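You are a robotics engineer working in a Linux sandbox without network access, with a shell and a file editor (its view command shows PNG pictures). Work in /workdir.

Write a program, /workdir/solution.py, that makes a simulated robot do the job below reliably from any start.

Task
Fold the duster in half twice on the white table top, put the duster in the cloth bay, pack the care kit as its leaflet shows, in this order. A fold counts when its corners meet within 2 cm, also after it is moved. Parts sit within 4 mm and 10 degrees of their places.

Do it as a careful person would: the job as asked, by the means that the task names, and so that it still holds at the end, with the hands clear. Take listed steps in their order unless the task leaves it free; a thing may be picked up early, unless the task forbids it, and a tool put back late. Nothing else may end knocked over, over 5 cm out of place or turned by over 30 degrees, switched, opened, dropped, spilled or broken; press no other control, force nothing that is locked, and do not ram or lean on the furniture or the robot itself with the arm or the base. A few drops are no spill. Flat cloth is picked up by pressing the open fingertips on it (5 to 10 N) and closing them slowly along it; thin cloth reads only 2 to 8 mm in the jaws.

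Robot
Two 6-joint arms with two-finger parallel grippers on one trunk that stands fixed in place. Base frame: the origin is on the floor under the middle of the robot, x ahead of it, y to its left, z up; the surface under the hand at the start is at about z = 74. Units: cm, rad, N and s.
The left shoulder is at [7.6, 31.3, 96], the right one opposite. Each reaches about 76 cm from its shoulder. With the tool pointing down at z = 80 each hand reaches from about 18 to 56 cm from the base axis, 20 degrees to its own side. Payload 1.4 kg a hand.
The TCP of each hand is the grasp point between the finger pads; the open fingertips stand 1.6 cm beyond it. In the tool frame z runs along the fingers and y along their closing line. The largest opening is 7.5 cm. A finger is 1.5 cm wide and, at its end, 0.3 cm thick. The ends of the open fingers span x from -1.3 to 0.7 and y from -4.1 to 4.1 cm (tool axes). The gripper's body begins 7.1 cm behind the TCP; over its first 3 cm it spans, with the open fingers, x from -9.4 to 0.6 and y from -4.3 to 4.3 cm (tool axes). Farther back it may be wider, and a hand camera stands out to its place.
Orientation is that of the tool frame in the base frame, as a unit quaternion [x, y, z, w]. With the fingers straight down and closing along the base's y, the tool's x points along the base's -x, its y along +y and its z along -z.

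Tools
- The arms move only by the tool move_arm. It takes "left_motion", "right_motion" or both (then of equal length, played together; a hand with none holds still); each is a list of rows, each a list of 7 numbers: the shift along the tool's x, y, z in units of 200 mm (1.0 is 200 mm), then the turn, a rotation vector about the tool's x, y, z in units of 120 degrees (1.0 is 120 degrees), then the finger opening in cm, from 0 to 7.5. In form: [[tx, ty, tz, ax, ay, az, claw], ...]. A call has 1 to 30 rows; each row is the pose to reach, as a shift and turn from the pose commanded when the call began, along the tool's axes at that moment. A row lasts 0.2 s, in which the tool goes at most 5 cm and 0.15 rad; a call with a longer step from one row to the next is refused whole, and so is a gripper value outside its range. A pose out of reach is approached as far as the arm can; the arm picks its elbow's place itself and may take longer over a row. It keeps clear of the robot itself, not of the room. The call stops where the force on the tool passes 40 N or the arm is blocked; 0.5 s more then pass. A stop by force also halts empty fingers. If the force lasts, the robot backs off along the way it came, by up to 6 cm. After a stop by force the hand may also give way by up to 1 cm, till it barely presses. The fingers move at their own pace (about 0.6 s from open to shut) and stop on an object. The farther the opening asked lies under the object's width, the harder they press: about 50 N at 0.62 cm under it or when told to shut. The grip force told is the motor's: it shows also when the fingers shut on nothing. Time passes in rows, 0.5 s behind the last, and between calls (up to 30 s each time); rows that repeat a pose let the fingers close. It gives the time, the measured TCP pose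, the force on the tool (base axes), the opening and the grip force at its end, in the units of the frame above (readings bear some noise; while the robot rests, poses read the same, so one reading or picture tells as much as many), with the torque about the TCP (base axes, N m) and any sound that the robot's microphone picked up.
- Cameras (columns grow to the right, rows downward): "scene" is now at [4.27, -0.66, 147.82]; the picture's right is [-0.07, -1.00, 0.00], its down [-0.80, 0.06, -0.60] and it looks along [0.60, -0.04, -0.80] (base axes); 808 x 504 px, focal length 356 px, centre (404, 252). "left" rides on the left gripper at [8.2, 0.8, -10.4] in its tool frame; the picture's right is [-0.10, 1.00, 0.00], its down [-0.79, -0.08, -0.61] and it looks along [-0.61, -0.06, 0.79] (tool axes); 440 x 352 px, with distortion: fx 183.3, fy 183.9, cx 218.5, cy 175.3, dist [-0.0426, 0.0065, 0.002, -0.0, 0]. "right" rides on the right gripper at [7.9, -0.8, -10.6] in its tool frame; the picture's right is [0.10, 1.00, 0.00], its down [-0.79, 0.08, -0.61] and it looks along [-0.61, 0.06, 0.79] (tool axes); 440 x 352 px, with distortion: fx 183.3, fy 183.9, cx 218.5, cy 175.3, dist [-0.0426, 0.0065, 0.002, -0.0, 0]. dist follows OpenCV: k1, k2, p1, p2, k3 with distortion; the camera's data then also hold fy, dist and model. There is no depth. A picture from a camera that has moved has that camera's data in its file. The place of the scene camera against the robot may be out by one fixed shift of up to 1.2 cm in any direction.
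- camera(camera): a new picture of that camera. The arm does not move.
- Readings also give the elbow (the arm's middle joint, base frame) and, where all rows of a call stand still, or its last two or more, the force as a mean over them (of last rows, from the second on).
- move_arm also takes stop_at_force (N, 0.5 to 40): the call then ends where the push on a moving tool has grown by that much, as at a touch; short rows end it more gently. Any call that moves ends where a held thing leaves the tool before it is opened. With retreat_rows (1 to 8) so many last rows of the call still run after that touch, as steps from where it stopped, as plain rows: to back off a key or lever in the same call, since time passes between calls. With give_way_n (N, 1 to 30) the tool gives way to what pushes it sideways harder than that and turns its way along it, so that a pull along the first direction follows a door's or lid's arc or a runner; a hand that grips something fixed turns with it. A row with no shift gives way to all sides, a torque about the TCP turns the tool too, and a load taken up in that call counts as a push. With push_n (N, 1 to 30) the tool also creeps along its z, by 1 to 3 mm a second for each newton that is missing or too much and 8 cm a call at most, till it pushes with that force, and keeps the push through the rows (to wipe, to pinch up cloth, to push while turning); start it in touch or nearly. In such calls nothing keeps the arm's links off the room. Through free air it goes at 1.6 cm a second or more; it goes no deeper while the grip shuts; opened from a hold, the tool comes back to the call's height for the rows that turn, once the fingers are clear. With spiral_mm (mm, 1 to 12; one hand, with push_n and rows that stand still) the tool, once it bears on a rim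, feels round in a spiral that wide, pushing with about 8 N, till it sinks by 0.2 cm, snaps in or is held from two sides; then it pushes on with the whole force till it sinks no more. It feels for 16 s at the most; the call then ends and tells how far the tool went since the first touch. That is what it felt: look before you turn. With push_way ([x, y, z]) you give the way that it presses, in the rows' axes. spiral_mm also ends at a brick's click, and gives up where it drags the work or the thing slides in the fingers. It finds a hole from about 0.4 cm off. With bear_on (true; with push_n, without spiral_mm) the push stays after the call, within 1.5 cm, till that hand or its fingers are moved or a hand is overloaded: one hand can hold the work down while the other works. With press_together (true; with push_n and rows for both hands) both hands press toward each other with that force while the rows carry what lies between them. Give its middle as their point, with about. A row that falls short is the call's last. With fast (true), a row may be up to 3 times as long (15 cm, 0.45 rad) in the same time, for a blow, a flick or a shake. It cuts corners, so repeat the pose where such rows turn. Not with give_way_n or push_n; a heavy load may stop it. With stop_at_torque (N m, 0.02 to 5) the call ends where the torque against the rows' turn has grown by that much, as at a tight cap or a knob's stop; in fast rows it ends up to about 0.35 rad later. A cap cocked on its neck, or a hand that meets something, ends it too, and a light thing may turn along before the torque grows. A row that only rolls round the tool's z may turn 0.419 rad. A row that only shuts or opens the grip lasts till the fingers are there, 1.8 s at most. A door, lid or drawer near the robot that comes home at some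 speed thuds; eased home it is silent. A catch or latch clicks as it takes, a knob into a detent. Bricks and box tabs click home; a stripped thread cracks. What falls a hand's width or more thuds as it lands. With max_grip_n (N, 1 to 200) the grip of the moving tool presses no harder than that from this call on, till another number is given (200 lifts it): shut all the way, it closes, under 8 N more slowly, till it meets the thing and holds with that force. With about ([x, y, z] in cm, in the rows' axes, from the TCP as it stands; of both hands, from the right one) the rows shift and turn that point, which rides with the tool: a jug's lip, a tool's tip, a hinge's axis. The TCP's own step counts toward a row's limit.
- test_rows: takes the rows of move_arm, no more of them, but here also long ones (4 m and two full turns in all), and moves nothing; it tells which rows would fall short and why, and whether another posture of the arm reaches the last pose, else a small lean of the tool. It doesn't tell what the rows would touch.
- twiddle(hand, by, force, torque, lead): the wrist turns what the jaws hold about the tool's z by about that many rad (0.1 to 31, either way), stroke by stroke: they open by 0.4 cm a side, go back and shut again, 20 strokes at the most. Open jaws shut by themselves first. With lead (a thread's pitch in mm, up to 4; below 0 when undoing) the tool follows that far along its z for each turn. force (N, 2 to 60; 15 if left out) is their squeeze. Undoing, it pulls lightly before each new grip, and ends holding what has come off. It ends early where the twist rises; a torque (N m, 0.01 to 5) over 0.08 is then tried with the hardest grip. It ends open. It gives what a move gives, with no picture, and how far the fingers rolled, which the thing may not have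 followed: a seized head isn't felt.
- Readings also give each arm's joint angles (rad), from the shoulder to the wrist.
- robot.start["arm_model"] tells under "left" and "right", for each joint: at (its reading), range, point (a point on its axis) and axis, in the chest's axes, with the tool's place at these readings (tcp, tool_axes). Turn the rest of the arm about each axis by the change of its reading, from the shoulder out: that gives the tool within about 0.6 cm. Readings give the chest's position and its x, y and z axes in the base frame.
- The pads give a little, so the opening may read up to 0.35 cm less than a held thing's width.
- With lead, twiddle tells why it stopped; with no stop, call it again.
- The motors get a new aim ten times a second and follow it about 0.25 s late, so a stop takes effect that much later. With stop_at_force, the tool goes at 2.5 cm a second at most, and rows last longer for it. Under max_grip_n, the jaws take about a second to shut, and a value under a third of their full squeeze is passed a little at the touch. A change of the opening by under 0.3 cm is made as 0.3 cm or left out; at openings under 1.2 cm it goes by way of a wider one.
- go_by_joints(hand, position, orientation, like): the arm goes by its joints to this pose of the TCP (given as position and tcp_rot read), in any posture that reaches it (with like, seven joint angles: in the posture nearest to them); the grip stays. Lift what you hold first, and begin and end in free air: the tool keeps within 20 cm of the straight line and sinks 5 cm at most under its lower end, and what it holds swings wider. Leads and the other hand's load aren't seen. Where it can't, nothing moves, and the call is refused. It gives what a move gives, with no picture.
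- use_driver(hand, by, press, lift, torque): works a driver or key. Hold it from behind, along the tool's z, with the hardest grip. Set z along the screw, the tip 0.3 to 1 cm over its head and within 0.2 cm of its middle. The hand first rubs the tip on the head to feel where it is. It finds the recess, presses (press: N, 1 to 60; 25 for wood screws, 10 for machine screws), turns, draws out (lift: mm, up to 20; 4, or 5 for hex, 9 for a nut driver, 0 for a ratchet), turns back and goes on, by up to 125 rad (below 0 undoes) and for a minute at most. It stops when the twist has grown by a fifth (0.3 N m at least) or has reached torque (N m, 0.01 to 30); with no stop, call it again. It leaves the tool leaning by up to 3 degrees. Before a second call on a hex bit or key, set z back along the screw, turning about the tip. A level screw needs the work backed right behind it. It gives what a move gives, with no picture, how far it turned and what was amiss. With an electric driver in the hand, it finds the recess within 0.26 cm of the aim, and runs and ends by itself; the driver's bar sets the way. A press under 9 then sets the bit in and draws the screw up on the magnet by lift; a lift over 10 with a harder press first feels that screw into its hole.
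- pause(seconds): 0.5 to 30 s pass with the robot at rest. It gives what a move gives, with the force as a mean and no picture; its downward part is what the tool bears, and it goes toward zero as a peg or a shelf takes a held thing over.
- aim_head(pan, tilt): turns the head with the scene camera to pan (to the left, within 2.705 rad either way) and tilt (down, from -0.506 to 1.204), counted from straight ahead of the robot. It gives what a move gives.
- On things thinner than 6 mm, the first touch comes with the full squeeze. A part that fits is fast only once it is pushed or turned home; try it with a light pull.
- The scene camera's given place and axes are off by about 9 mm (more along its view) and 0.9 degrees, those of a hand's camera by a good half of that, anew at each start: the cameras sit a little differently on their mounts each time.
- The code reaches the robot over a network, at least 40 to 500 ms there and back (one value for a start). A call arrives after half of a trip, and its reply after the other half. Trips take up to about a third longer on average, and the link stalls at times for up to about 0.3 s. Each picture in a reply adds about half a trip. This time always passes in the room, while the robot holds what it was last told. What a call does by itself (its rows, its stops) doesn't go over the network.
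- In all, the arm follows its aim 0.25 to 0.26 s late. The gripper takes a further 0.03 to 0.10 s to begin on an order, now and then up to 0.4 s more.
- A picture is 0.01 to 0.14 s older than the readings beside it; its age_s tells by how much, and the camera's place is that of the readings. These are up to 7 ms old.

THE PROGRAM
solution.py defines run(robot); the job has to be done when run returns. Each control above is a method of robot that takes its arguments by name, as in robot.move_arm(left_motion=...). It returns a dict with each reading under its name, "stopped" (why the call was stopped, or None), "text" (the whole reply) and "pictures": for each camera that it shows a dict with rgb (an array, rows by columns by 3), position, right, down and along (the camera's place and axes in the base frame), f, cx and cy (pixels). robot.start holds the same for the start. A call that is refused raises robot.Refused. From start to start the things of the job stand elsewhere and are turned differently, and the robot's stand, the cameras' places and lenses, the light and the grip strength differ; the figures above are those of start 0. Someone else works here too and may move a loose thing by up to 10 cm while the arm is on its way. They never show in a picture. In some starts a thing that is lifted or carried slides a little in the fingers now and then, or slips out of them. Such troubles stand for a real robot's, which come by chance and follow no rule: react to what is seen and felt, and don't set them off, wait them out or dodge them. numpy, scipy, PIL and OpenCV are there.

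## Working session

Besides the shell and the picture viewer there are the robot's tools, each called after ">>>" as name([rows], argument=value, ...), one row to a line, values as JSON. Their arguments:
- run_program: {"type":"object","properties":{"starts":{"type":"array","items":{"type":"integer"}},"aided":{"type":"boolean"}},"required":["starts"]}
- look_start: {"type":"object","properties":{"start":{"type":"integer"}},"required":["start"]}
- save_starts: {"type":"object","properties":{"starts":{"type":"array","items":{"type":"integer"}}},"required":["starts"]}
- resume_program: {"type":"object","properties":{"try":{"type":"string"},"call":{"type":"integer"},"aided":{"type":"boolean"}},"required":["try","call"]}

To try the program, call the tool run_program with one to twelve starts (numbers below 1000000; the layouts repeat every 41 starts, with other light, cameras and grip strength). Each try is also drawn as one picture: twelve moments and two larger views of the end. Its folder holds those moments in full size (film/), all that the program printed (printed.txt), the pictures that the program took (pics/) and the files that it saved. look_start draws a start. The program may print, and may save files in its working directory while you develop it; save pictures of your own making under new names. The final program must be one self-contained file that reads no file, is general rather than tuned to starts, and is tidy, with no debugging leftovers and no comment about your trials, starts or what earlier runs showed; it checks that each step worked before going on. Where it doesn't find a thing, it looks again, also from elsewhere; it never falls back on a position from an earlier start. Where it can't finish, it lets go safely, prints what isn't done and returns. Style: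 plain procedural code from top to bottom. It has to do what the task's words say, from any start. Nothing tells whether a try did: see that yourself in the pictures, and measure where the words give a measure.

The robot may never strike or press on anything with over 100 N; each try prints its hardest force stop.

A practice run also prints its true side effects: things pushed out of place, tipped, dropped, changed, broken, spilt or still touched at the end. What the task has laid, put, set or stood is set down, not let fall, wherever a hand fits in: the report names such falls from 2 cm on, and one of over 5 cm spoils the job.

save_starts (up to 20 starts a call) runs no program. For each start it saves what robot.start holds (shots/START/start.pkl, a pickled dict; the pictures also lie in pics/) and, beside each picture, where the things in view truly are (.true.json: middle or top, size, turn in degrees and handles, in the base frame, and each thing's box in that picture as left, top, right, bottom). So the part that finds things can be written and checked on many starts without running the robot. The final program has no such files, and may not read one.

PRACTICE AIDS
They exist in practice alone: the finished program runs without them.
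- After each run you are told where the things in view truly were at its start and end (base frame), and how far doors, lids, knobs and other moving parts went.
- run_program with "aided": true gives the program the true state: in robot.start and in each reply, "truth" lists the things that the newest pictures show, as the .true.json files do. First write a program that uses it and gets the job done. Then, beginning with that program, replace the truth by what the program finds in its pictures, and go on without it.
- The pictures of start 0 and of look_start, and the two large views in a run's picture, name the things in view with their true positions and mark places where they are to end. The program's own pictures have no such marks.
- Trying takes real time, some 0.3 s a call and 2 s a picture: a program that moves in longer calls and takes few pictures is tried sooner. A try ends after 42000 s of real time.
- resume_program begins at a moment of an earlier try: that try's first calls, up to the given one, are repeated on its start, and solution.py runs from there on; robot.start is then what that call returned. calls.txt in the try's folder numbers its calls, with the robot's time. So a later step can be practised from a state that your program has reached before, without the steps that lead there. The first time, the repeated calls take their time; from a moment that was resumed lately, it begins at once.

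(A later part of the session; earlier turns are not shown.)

```bash
cd /workdir/dev; sed -n 520,790p e_cloth.py; cat m0.py m1.py l0.py dbg2.py dbg3.py
```

```text
    return True


def by_point(outline, edge, inward):
    """One hand takes the top layer near the border and draws the duster across the zone. The other one takes the
    corner that trails, and both lay it out."""
    for hand in sorted(SIDE, key=lambda hand: norm(edge - BASE[hand][:2]) + 15 * SIDE[hand] * inward[1]):
        hold = hold_at(hand, edge + 4.2 * inward, angle_of(inward) + np.array([0, 0.5, -0.5, math.pi, 1, -1]), 0.1)
        if hold:
            break
    else:
        return False
    top("trail", pts=[hold["spot"]], outline=outline); print("TRAIL")  # DEV
    take_up({hand: hold}, 4.6)
    carry_cloth({hand: trailing_way(hand)}, 3.5)
    other, held = "left" if hand == "right" else "right", tip_of(hand)[:2]
    tail = max(corners_of(see_cloth("tail")), key=lambda end: norm(end["tip"] - held), default=None)
    hold = tail and norm(tail["tip"] - held) > 18 and end_hold(other, tail, held)
    if hold and gap(hand) < 0.45:
        take_up({other: hold})
        lay_out(max(norm(between_hands()) - 1, 15.0))
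    else:
        let_go(hand)
        S["trailing"] = tail["tip"] if tail else S["zone"]
    return True


def ways_to_spread(outline):
    """What the duster might be taken by: (merit, the step, its arguments)."""
    corners, middle, is_open, found = corners_of(outline), outline.mean(0), openness(outline) > 0.4, []
    for first in corners:
        from_tail, flaw = norm(first["tip"] - S["trailing"]), min(first["flaw"], 1.5)
        found.append((8 + 25 * (not is_open) + 0.5 * norm(first["tip"] - middle) - 0.2 * from_tail - 2 * flaw, by_point,
                      (first["tip"], unit(first["inward"] + unit(middle - first["tip"])))))
        for way in (1, -1):
            rough = line_of(leg_of(outline, first, way, 1, 21))[2]
            if flaw < 1 and rough < 0.55 and is_open:
                found.append((39 - 8 * flaw - 0.3 * from_tail - 10 * rough, by_corner, (first, way)))
        for second in corners:
            between, along = first["tip"] - second["tip"], (second["index"] - first["index"]) % len(outline) * SPACING
            length, flaws = norm(between), (flaw, min(second["flaw"], 1.5))
            if unit(between)[1] > 0.5 and length > 17:
                found.append((min(length, 28) - 4 * sum(flaws) - 0.3 * (first["tip"] + second["tip"] - 2 * middle)[0],
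                              by_ends, (first, second)))
                if max(flaws) < 1.1 and 24.5 < length < CLOTH + 1.2 and 21 < along < length + 1.5 and openness(outline) > 0.45:
                    merit = 50 if length > CLOTH - 1.2 else 40 - 15 * S["by edge before"]
                    found.append((merit - sum(flaws), by_edge, ({"left": first, "right": second},)))
    for k in range(0, len(outline), 16):
        found.append((0.0, by_point, (outline[k - 4], left_of(unit(outline[k] - outline[k - 8])))))
    return found


def spread_more(outline, chance):
    """Makes the most promising step towards a duster that hangs by one hem; chance varies the choice."""
    for _, step, arguments in sorted(ways_to_spread(outline), key=lambda way: chance * S["dice"].normal() - way[0]):
        if step(outline, *arguments):
            S["by edge before"] = step is by_edge
            return
    raise Failed("the duster lies out of reach")


# ---------------------------------------------------------------- folding

# How far short of the far end, and how high, the hands pass as they lay half of the duster down and turn back over it.
FOLDING = [(10.5, 20), (15, 17.3), (18.3, 14.5), (16, 11), (13, 9.2), (9.5, 6.3, 0.3 * TRAIL)]


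def end_corners(end, outward, width):
    """By hand, the corners of an end of this width as they should be."""
    along = left_of(outward) * np.sign(outward[0])
    return {hand: {"tip": end + side * width / 2 * along, "inward": unit(-outward - side * along)} for hand, side in SIDE.items()}


def far_corners(end, width, z):
    """By hand, the corners of the end that lies on the table, as the hands' cameras show them."""
    return {hand: corner_in(look(hand), corner, 4.0, z) for hand, corner in end_corners(end, heading(0), width).items()}


def slip_off(way, *hands):
    """Lets go of what was laid down going this way: the upper fingers open, then the lower ones slide out."""
    start, frames = {hand: S["aim"][hand] for hand in hands}, []
    steps = [(opening, 0, 0) for opening in (0.7, 1.4, 2.0, 2.0)] + [(2.0, ahead, 0) for ahead in np.arange(0.7, 5.0, 0.7)]
    for opening, ahead, up in steps + [(2.0, 5.3, 1.0), (2.0, 5.3, 3.5)]:
        frames.append({})
        for hand, (p, R) in start.items():
            tip = placed(TIP, (p, R)) + R[:, 1] * np.sign(R[:2, 1] @ -way) * opening / 2 + at(way * ahead, up)
            frames[-1][hand] = (*holding(hand, tip[:2], tip[2] - S["felt table"][hand], R), opening)
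    play(frames)


def lay_on(end, ahead, span, height):
    """Lays the end that the hands hold on the far end."""
    carry_cloth(facing(end, ahead, span, [(HELD + 3.5, height + 2.3, TRAIL), (HELD + 0.8, height + 0.5, TRAIL)]
                       + [(HELD, height, TRAIL)] * 2), 1.2)
    for hand in SIDE: watch(hand, "down"); print(S["pose"][hand][1][:, 2], "tip-end", ((tip_of(hand)[:2] - end) @ np.array([ahead, left_of(ahead)]).T), span / 2)  # DEV
    slip_off(ahead, *SIDE)


def first_fold():
    """With a hem in the hands: hangs the duster, lays its lower half down towards the robot and the hem on its far
    end. Tells whether that end came to lie flat; if not, the hands still hold the duster."""
    span, end = CLOTH - 2 * FROM_CORNER - 0.3, np.array([max(42.5, S["zone"][0] + 14.5), S["zone"][1]])
    for _ in range(3):
        carry_cloth(abreast(hanging_stations(end[0] + 8 - S["zone"][0]), span))
        carry_cloth(facing(end, heading(0), span, [(-8, HANGS + 0.8)] * 4 + [(1, HANGS - 0.9), (5, 23)] + FOLDING), 1.5)
        far = far_corners(end, CLOTH, CLOTH_Z)
        between = all(corner and not corner["blunt"] for corner in far.values()) and far["left"]["tip"] - far["right"]["tip"]
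        print("FAR", between, norm(between), tr())  # DEV
        if abs(norm(between) - CLOTH - 0.3) < 0.8:
            end, ahead = (far["left"]["tip"] + far["right"]["tip"]) / 2, -left_of(unit(between))
            lay_on(end, ahead, span, 1.1)
            S["folds"] = 1
            samples1(end, ahead)  # DEV
            return True
    return False


def unfold(outline):
    """Takes the top layer of a first fold that has gone wrong and lays the duster out again."""
    middle, angle, length, width = rectangle_of(outline)
    ahead = heading(angle + math.pi / 2)
    holds = edge_holds(end_corners(middle + ahead * width / 2, ahead, length), True, -1)
    print("UNFOLD")  # DEV
    if fit_together(holds):
        take_up(holds)
        lay_out(CLOTH - 4.8, HANGS - 1)


def turn_strip(outline):
    """Presses both hands on the duster that is folded once and turns it on the table till it points ahead."""
    middle, first, _, _ = rectangle_of(outline)
    goal, frames = S["zone"] + [17, -1], []
    for share in np.linspace(0, 1, 20):
        angle, centre = first * (1 - share), middle + share * (goal - middle)
        frames.append({hand: (*holding(hand, centre - side * 9 * heading(angle), 0.5, rot([-0.3 * side * math.cos(angle), 0, 0])
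                                       @ tool(angle + 0.455 - 0.925 * side)), 0) for hand, side in SIDE.items()})
    S["grip"].update({hand: 0 for hand in SIDE})
    approach({hand: raised(frames[0][hand], 4.0) for hand in SIDE})
    play(rows_through([{hand: (p + UP * up, R, 0) for hand, (p, R, _) in frames[0].items()} for up in (1.5, 0.3, 0.3)], 2.0))
    press(frames[:1] * 5 + frames + frames[-1:] * 2, 4)
    for hand in SIDE: st(hand, "turned"); watch(hand, "turned")  # DEV
    travel({hand: [raised(S["aim"][hand], 4.0)] for hand in SIDE}, 2.0)


def second_fold(outline):
    """Folds the strip into a square: scoops up its near end, draws the strip into reach, and lays that end on the far
    one by the hands' cameras."""
    middle, angle, length, width = rectangle_of(outline)
    holds = edge_holds(end_corners(middle - heading(angle) * length / 2, -heading(angle), width), False)
    if not all(holds.values()):
        raise LostHold
    thickness = S["thickness"]  # DEV
    take_up(holds, thickness=thickness, exact=True)
    for hand in SIDE: watch(hand, "got")  # DEV
    span, here = width - 2 * FROM_CORNER - 0.3, (tip_of("left") + tip_of("right"))[:2] / 2
    end = np.array([max(43.0, S["table"][0] - 18), S["zone"][1]])
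    carry_cloth(facing(here, heading(angle), span, [(0, 4), (-3, 13)]), 2.0)
    carry_cloth(facing(end, heading(0), span, [(7, 21)] + FOLDING), 1.5)
    far = far_corners(end, width, CLOTH_Z + 0.2)
    print("far", far, layers(heading(0)))  # DEV
    if not all(far.values()):
        raise LostHold
    ahead = -left_of(unit(far["left"]["tip"] - far["right"]["tip"]))
    end = far["left"]["tip"] - left_of(ahead) * (width / 2 + 0.4)
    lay_on(end, ahead, span, 1.3)
    S["folds"], S["open corner"] = 2, angle_of(ahead) + math.pi / 4
    samples2(end, ahead, width)  # DEV


# ---------------------------------------------------------------- putting the duster in the bay

def diagonal_of(outline):
    """The middle of the folded duster, and the way from there to its open corner."""
    middle, angle, length, width = rectangle_of(outline)
    S["open corner"] += wrap(angle + math.pi / 4 - S["open corner"], math.pi / 2)
    out = heading(S["open corner"])
    return middle, out * (width + length) / math.sqrt(8)


def stow(outline):
    """Scoops up the corner where both creases meet, which holds all layers alike, and tows the duster into the bay."""
    middle, diagonal = diagonal_of(outline)
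    inward, depth = unit(diagonal), 5.0
    hold = hold_at("right", middle - diagonal + inward * (depth - OUTSIDE) / 2,
                   angle_of(inward) - math.pi / 2 + np.array([0, 0.2, -0.2, 0.4]), 0.1,
                   {"tip": middle - diagonal, "inward": inward}, inward)
    if hold is None:
        raise LostHold
    pose = take_up({"right": hold}, depth + OUTSIDE, 8, 0.55, True)["right"]["pose"]
    watch("right", "got"); print("GOT", layers(heading(S["open corner"] - math.pi / 4)))  # DEV
    here, bay = tip_of("right")[:2], placed(np.array([BAY_X, 0, 0]), S["caddy"])[:2]
    way = heading(angle_of(S["caddy"][1][:, 0]) - 0.87)
    swing = wrap(angle_of(way) - angle_of(-diagonal))
    approach = np.maximum(bay - 25 * way, [28, -math.inf])
    stations = [(here - 2 * unit(diagonal), 3, 0), (0.6 * here + 0.4 * approach, 3, 0.6), (approach, 3.5, 1)]
    stations += [(bay + way * gone, height, 1) for gone, height in ((-19, 6), (-14, 7), (-9, 6.5), (-1.5, 5.2))]
    carry_cloth({"right": [holding("right", spot, height, rot([0, 0, swing * share]) @ pose[1])
                           for spot, height, share in stations]}, 1.5)
    watch("right", "wall"); print("WALL", layers(heading(angle_of(-way) - math.pi / 4)))  # DEV
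    carry_cloth({"right": [holding("right", bay + way * gone, height, rot([0, 0, swing]) @ pose[1])
                           for gone, height in ((2, 3.2), (5.5, 1.6))]}, 1.2)
    p, R = S["aim"]["right"]
    leading = R[:, 1] * np.sign(R[:2, 1] @ way)
    play([{"right": (p + leading * opening / 2, R, opening)} for opening in (0.6, 1.2, 1.8, 2.4, 3.0, 3.0)])
    travel({"right": [(S["aim"]["right"][0] - R[:, 2] * 5, R), raised(S["aim"]["right"], 8.0)]}, 2.0)
    S["folds"], S["open corner"] = 3, angle_of(-way)


def corner_view(hand, outline):
    """A close picture of the folded duster's open corner, from outside and above."""
    middle, diagonal = diagonal_of(outline)
    spot = middle + diagonal - 2.5 * unit(diagonal)
    S["grip"][hand] = OPEN
    yaw = bearing(hand, spot) + np.clip(wrap(angle_of(-diagonal) - bearing(hand, spot)), -1.85, 1.85)
    go_over(hand, holding(hand, spot, 3.0 + 4 * level_at(spot), tool(yaw, 0.0)))
    return look(hand)


def is_strip(outline):
    _, _, length, width = rectangle_of(outline)
    print("is_strip", width, length, area_of(outline) / (width * length))  # DEV
    return 13.9 < width < 15.7 and 28 < length < 30.6 and area_of(outline) > 0.9 * width * length


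def is_square(outline):
    _, _, length, width = rectangle_of(outline)
    print("is_square", width, length, area_of(outline) / (width * length))  # DEV
    return 13.5 < width and length < 16.3 and area_of(outline) > 0.84 * width * length


def is_in_bay(outline):
    return np.abs(in_caddy_frame(outline) - [BAY_X, 0]).max() < BAY_HALF + 0.6


# ---------------------------------------------------------------- the cloth's place

def choose_zone():
    """The middle of the near end of the patch of table on which the duster is spread."""
    x, y = S["table"]
    S["zone"] = np.array([max(25.0, x - 33), max(y + 1.5, -3.0)])
    S["felt table"] = {hand: TABLE_Z for hand in SIDE}


def in_zone(spots, extra=0.0):
    x, y = (spots - S["zone"]).T
    return (x < 40 + extra) & (y < 25 + extra)


def note_duster(outline):
    (x, y), sizes, angle = cv2.minAreaRect(np.float32(outline))
    S["duster"] = ((np.array([x, y, TABLE_Z]), rot([0, 0, math.radians(angle)])), np.append(sizes, 4.4) / 2, False)


def clear_zone():
    """Stands the parts that are in the duster's way farther to the left."""
    for _ in range(16):
        check_parts()
        extra = {name: 5.0 if name == "bottle" else PARTS[name]["size"][0] / 2 - 1 for name in S["parts"]}
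        names = [name for name, pose in S["parts"].items() if in_zone(pose[0][:2], extra[name])]
        names.sort(key=lambda name: (name != "bottle", norm(S["parts"][name][0][:2] - BASE["left"][:2])))
        if not any(shift_part("left", name, S["zone"] + [8, 40], lambda spots: ~in_zone(spots, extra[name] + 1.5))
                   for name in names):
            print("zone left with", names)  # DEV
            break
        park("left")

def cycles(limit, most=9, upto=3):
    t0, chance, done = S['last']['time'], 0.0, 0
    S.setdefault('trailing', S['zone']); S.setdefault('by edge before', False); S.setdefault('folds', 0); S.setdefault('felt table', {hand: TABLE_Z for hand in SIDE})
    S.setdefault('variant', int(abs(S['table'][0]) * 100)); S['sample'] = True
    losses = 0
    while S['last']['time'] < t0 + limit and done < most:
        try:
            withdraw()
            outline = see_cloth('loop')
            pickle.dump((outline, tr(), gauge()), open('o%03d.pkl' % _N[0], 'wb'))
            note_duster(outline)
            folds = S['folds'] if losses < 3 else 0
            middle, angle, length, width = rectangle_of(outline)
            if folds == 3:
                print('INBAY', is_in_bay(outline), is_square(outline))
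                sample_view(corner_view('right', outline), 'bay', heading(S['open corner'] - math.pi / 4)); park('right')
                S['folds'], done = 0, done + 1
                S['trailing'] = sum(diagonal_of(outline))
            elif folds == 2 and is_square(outline):
                mark('packet%d' % _N[0])
                sample_view(corner_view('left', outline), 'packet', heading(S['open corner'] - math.pi / 4)); park('left')
                stow(outline)
            elif folds == 1 and is_strip(outline) and abs(angle) > 0.45:
                print('HALF', strip_err(heading(angle + math.pi / 2))); mark('half%d' % _N[0])
                turn_strip(outline)
            elif folds == 1 and is_strip(outline):
                set_layers(outline); print('STRIP', angle, strip_err(heading(angle + math.pi / 2))); mark('strip%d' % _N[0])
                S['variant'] += 1; S['thickness'] = (0.55, 0.55, 0.0)[S['variant'] % 3]; print('THICK', S['thickness'])
                second_fold(outline)
            elif folds == 1 and abs(angle) > 1.1 and length > 27 and width < 18:
                print('REJECTED', 1, dists()); S['folds'] = 0
                unfold(outline)
            else:
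                if S['folds']:
                    print('REJECTED', S['folds'], dists()); chance = 0.0
                    S['trailing'] = sum(diagonal_of(outline)) if S['folds'] == 2 else middle + left_of(heading(angle)) * width / 2 - heading(angle) * length / 2
                S['folds'] = 0
                chance += 0.5
                spread_more(outline, chance + 4 * losses)
            losses = 0
        except LostHold:
            import traceback
            print('LOST', gap('left'), gap('right'), [f.name for f in traceback.extract_tb(__import__('sys').exc_info()[2])][1:]); lay_aside(); losses += 1

def run(robot):
    import glob
    t = round(robot.start['time'], 1)
    run_, tag = {334.3: ('077_start19', 'flat22'), 464.9: ('077_start3', 'flat27'), 314.3: ('077_start8', 'flat22'), 379.5: ('077_start5', 'flat22'), 407.5: ('077_start0', 'flat23')}[t]
    resume(robot, run_, tag)
    cycles(260, 1)

def run(robot):
    begin(robot)
    survey_things(calibrate())
    choose_zone(); park('left', 'right'); print('zone', S['zone'], S['table'])
    S['dice'] = np.random.default_rng(0)
    try:
        note_duster(see_cloth('start'))
        bring_pockets_in_reach(); park('left', 'right')
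        clear_zone()
        cycles(700, 2)
    except Failed as e:
        print('FAILED', e)


import pickle, builtins
_LOGF=open('log.txt','w')
def print(*a):
    builtins.print('%6.1f'%S.get('last',{}).get('time',0),*a,file=_LOGF); _LOGF.flush()
np.set_printoptions(suppress=True,precision=2,linewidth=200)
d=math.radians
_N=[0]
TN={'pot':'touch up pot','tin':'green beeswax tin','bottle':'worktop oil bottle','cork':'cork block',**{c:c+' filler stick' for c in ("black", "brown", "yellow", "white")}}
def tr():
    t=S.get('truth',{}).get('duster')
    return t and (t['own_corners'],t['lies_open'],t['top_z'])
def keep(cam,tag,pts=(),shapes=(),k=1):
    _N[0]+=1
    im=cv2.resize(cam['rgb'][:,:,::-1],None,fx=k,fy=k,interpolation=cv2.INTER_CUBIC).copy()
    for p in pts:
        u=(project(cam,p)+.5)*k-.5; cv2.drawMarker(im,(int(round(u[0])),int(round(u[1]))),(255,0,0),cv2.MARKER_CROSS,9,1)
    for sh,pose in shapes:
        _,px,_,ok=edges_seen(sh,cam,pose[0][None],pose[1])
        for u in (px[ok]+.5)*k-.5: cv2.circle(im,(int(round(u[0])),int(round(u[1]))),0,(255,255,0),-1)
    cv2.imwrite(f's{_N[0]:03d}_{tag}.png',im if cam['name']=='scene' else im[::-1,::-1])
def snap(name='scene',tag=''):
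    c=picture(name); keep(c,name+tag); print('snap',_N[0],name,tag,tr()); return c
def st(h,tag=''):
    l=S['last']; print(tag,h,'p',S['pose'][h][0],'aim',S['aim'][h][0],'F',l[h+'_ft_force'],'T',l[h+'_wrist_torque'],'gap',l[h+'_finger_gap'],l[h+'_gripper_force'],l['stopped'])
def top(tag='',cam=None,pts=(),k=7,c=None):
    cam=cam or picture('scene'); _N[0]+=1
    c=c if c is not None else S['zone']['middle']
    x1,y1=c[0]+25,c[1]+25
    X,Y=np.meshgrid(x1-np.arange(50*k)/k,y1-np.arange(50*k)/k,indexing='ij')
    im=sample(cam['rgb'],project(cam,np.stack([X,Y,0*X+74.2],-1)))[:,:,::-1].copy()
    t=S['truth'].get('duster')
    if t:
        for i,q in enumerate(t['own_corners']): cv2.putText(im,str(i),(int((y1-q[1])*k)-4,int((x1-q[0])*k)+4),0,0.5,(255,0,0),1)
    for q in pts: cv2.drawMarker(im,(int((y1-q[1])*k),int((x1-q[0])*k)),(0,160,0),cv2.MARKER_CROSS,9,1)
    cv2.imwrite(f's{_N[0]:03d}_{tag}.png',im)
    print('top',_N[0],tag,tr())
    return cam
def dist():
    if not tr(): return
    C=np.array(tr()[0]); print('   dist',[round(norm(C[i]-C[j]),1) for i,j in((0,1),(1,2),(2,3),(3,0),(0,2),(1,3))])
def dump(tag):
    pickle.dump({k:v for k,v in S.items() if k not in('robot','last')},open(f'state_{tag}.pkl','wb'))

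def top(tag='',cam=None,outline=None,k=6,c=None,pts=()):
    cam=cam or picture('scene'); _N[0]+=1
    c=c if c is not None else S['zone']+[14,0]
    x1,y1=c[0]+24,c[1]+25
    X,Y=np.meshgrid(x1-np.arange(48*k)/k,y1-np.arange(50*k)/k,indexing='ij')
    im=sample(cam['rgb'],project(cam,np.stack([X,Y,0*X+74.2],-1)))[:,:,::-1].copy()
    px=lambda q:(int((y1-q[1])*k),int((x1-q[0])*k))
    t=S['truth'].get('duster'); off=gauge()
    if t:
        for i,q in enumerate(t['own_corners']):
            u=px(np.array(q[:2])+off); cv2.putText(im,str(i),(u[0]-4,u[1]+4),0,0.45,(255,0,0),1)
    if outline is not None:
        for q in corners_of(outline):
            if q['flaw']<1.5: cv2.line(im,px(q['tip']-q['inward']*2.5),px(q['tip']-q['inward']*1),(0,160,0) if q['flaw']<1 else (0,0,255),2)
    for q in pts: cv2.drawMarker(im,px(q),(0,160,0),cv2.MARKER_CROSS,9,1)
    cv2.imwrite(f's{_N[0]:03d}_T{tag}.png',im)
    print('top',_N[0],tag,tr(),'area',outline is not None and round(area_of(outline)), dists())
    return cam
def gauge():
    t=S['truth'].get('care kit caddy')
    if t and 'gauge' not in S: S['gauge']=S['caddy'][0][:2]-t['centre'][:2]
    return S.get('gauge',np.zeros(2))
def dists():
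    if not tr(): return
    C=np.array(tr()[0]); return [round(norm(C[i]-C[j]),1) for i,j in((0,1),(1,2),(2,3),(3,0),(0,2),(1,3))]
def near_corner(p):
    if not tr(): return
    E=np.array(tr()[0])[:,:2]+gauge()-p; i=int(np.linalg.norm(E,axis=1).argmin()); return i,E[i].round(1)
def resume(robot,run,tag):
    begin(robot); keepers={k:S[k] for k in('robot','last')}
    S.update(pickle.load(open(f'/workdir/runs/{run}/state_{tag}.pkl','rb'))); S.update(keepers); note(robot.start)
def mark(tag):
    note(S['robot'].pause(seconds=0.5)); dump(tag); print('MARK',tag)
def watch(hand, tag):
    keep(look(hand), hand + '_' + tag.replace(' ', '')); print(tag, tr(), dists(), gap(hand), 'tip', tip_of(hand))
def pairs(ahead):
    if not tr(): return
    C=np.array(tr()[0]); A=np.array([[*ahead,0],[*left_of(ahead),0],[0,0,1]]); m=C.mean(0); m[2]=74
    return 'in frame', ((C-m)@A.T).round(1).tolist()
def variant():
    import os
    for k in range(1000):
        try: os.mkdir(f'/tmp/variant/{k}'); return k
        except FileExistsError: pass
def set_layers(outline):
    if not tr(): return
    C=np.array(tr()[0]); o=np.argsort(C[:,0]); far,near=list(o[2:]),list(o[:2])
    mate={f:next((n for n in near if (n-f)%2),near[0]) for f in far}
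    far.sort(key=lambda f:C[f,2]+C[mate[f],2])
    S['layers']=[far[0],far[1],mate[far[1]],mate[far[0]]]
def layers(ahead):
    if not tr() or 'layers' not in S: return
    S['truth']={t['name']:t for t in S['last'].get('truth',[])} if S['last'].get('truth') and 0 else S['truth']
    C=np.array(tr()[0])[S['layers']]; A=np.array([[*ahead,0],[*left_of(ahead),0],[0,0,1]])
    return ' '.join('(%.1f %.1f %.1f)'%tuple(v) for v in ((C-at(C[0],74))@A.T)[1:])+' max %.1f'%max(dists())
def sample_view(view,tag,ahead):
    _N[0]+=1
    pickle.dump(dict(view={k:view[k] for k in('pose','f','c','dist','rgb','name','gap','tool')},truth=tr(),gauge=gauge(),
        S={k:v for k,v in S.items() if k in('fix','own gripper','caddy','table','parts','layers','open corner','zone','far')}),open(f'v{_N[0]:03d}_{tag}.pkl','wb'))
    keep(view,tag); print(tag.upper(),layers(ahead))
def strip_err(ahead):
    if not tr(): return
    C=np.array(tr()[0]); A=np.array([[*ahead,0],[*left_of(ahead),0],[0,0,1]]); Q=(C-C.mean(0))@A.T
    o=np.argsort(-Q[:,1]); out=[]
    for pair in (o[:2],o[2:]):
        b,t=sorted(pair,key=lambda i:C[i,2]); out.append('(%.1f %.1f %.1f)'%tuple(Q[t]-Q[b]))
    return ' '.join(out)
def side_view(hand,corner,ahead,yaw,pitch,tag):
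    S['grip'][hand]=OPEN
    R=tool(yaw,pitch); cam=R@np.array([8.0,0,-12.1])
    ok=travel({hand:[holding(hand,corner+heading(yaw)*(1.5),2.6,R)]})
    view=look(hand); S['far']=(corner,ahead); sample_view(view,tag,ahead)
def samples1(end,ahead):
    S.pop('layers',None)
    watch('left','released'); watch('right','released'); print('FOLDED',strip_err(ahead))
    if not S.get('sample'): return
    travel({hand:[raised(S['aim'][hand],2)] for hand in SIDE})
    for hand,side in SIDE.items():
        c=end+left_of(ahead)*side*CLOTH/2
        if clearance(placed(hand_points(OPEN),holding(hand,c,2.6,tool(angle_of(ahead)-side*2.0,0.5))),cloth_obstacles())>1:
            side_view(hand,c,ahead,angle_of(ahead)-side*2.0,0.5,'one'+hand)
def samples2(end,ahead,width):
    watch('left','released'); print('RELEASED',layers(ahead))
    if not S.get('sample'): return
    travel({hand:[(S['aim'][hand][0]+[0,-10*(hand=='right'),2+4*(hand=='right')],S['aim'][hand][1])] for hand in SIDE})
    c=end+left_of(ahead)*(width/2+0.4)
    side_view('left',c,ahead,angle_of(ahead)-2.25,0.55,'two')
```

```bash
cd /workdir/dev; cat sel.py; cat s2.py; ls ../runs/080_start26 | head -80
```

```text
"""sel.py regex size run_dir...: montage of the debug pictures whose names match; one row per run."""
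import sys,glob,cv2,numpy as np,os,re
rx,H=re.compile(sys.argv[1]),int(sys.argv[2]); rows=[]
for a in sys.argv[3:]:
    d,*r=a.split(':'); lo,hi=map(int,r) if r else (0,999)
    for dd in sorted(glob.glob('/workdir/runs/'+d)):
        cur=[]
        for f in sorted(glob.glob(dd+'/s[0-9]*.png')):
            b=os.path.basename(f)
            if not (lo<=int(b[1:4])<=hi and rx.search(b)): continue
            im=cv2.imread(f)
            if im.shape[:2]==(352,440) and not os.environ.get('FULL'): im=im[70:330,80:360]
            im=cv2.resize(im,(im.shape[1]*H//im.shape[0],H),interpolation=cv2.INTER_AREA)
            cv2.putText(im,('' if cur else dd.split('start')[-1]+': ')+b[1:-4].lstrip('0'),(2,12),0,0.42,(0,0,255),1)
            if cur and sum(c.shape[1] for c in cur)+im.shape[1]>int(os.environ.get('W',2000)): rows.append(np.hstack(cur)); cur=[]
            cur.append(im)
        if cur: rows.append(np.hstack(cur))
W=max(r.shape[1] for r in rows)
cv2.imwrite('/tmp/m.png',np.vstack([np.pad(r,((0,0),(0,W-r.shape[1]),(0,0))) for r in rows]))
"""s2.py run_glob: compact story of each start"""
import sys,glob,re
for d in sorted(glob.glob('/workdir/runs/'+sys.argv[1])):
    L=open(d+'/log.txt').read().split('\n'); out=d.split('start')[-1]+':'
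    for l in L:
        m=re.search(r'top (\d+) loop .*?\]\], ([\d.]+), ([\d.]+)\) area (\d+) \[(.*)\]',l)
        if m: out+=' %s=%d'%(m[1],float(m[2])*100); D=sorted(map(float,m[5].split(',')))
        m=re.search(r' (TURN|ENDS|TRAIL|EDGE|FLAT|LOST|REJECTED|FAILED|UNFOLD|FAR)',l)
        if m: out+={'TURN':' U','ENDS':' N','TRAIL':' T','EDGE':' E','FLAT':' F','UNFOLD':' unf','FAR':' f','LOST':' lost','REJECTED':' rej(%.1f %.1f %.1f)'%(D[0],D[1],D[-1]),'FAILED':' FAILED'}[m[1]]
        if ' FOLDED' in l: out+=' FOLDED'+l.split('FOLDED')[1]
        if ' STRIP' in l: out+=' STRIP(%.1f %.1f)'%(D[0],D[1])
        if ' PACKET' in l: out+=' PACKET(%.1f)'%D[-1]
        if ' BAY' in l: out+=' BAY(%.1f)'%D[-1]
        if 'PLAY' in l and not out.endswith('!'): out+=' '+('slip' if 'left the tool' in l else 'arm' if 'other arm' in l else 'body' if 'body' in l else '?')+'!'
    print(out)
calls.txt
film
film.png
log.txt
o010.pkl
o013.pkl
o017.pkl
o021.pkl
o035.pkl
o038.pkl
o041.pkl
o044.pkl
o047.pkl
o050.pkl
o053.pkl
o056.pkl
o059.pkl
o062.pkl
o065.pkl
o067.pkl
pics
printed.txt
s001_Tstart.png
s002_bottle_look.png
s003_bottle_look.png
s004_pot_look.png
s005_pot_look.png
s006_white_look.png
s007_white_look.png
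s008_brown_look.png
s009_brown_look.png
s010_Tloop.png
s011_Ttrail.png
s012_Ttail.png
s013_Tloop.png
s014_Tedge.png
s015_left_corner.png
s016_right_corner.png
s017_Tloop.png
s018_Tedge.png
s019_left_corner.png
s020_right_corner.png
s021_Tloop.png
s022_Tedge.png
s023_left_corner.png
s024_right_corner.png
s025_left_corner.png
s026_right_corner.png
s027_left_down.png
s028_right_down.png
s029_left_released.png
s030_right_released.png
s032_oneleft.png
s034_oneright.png
s035_Tloop.png
s036_left_turned.png
s037_right_turned.png
s038_Tloop.png
s039_Tturn.png
s040_left_corner.png
s041_Tloop.png
s042_Tturn.png
s043_left_corner.png
s044_Tloop.png
s045_Tturn.png
s046_left_corner.png
s047_Tloop.png
s048_Tturn.png
s049_left_corner.png
s050_Tloop.png
s051_Ttrail.png
s052_Ttail.png
s053_Tloop.png
s054_Ttrail.png
s055_Ttail.png
s056_Tloop.png
s057_Tturn.png
s058_left_corner.png
s059_Tloop.png
s060_Tturn.png
```

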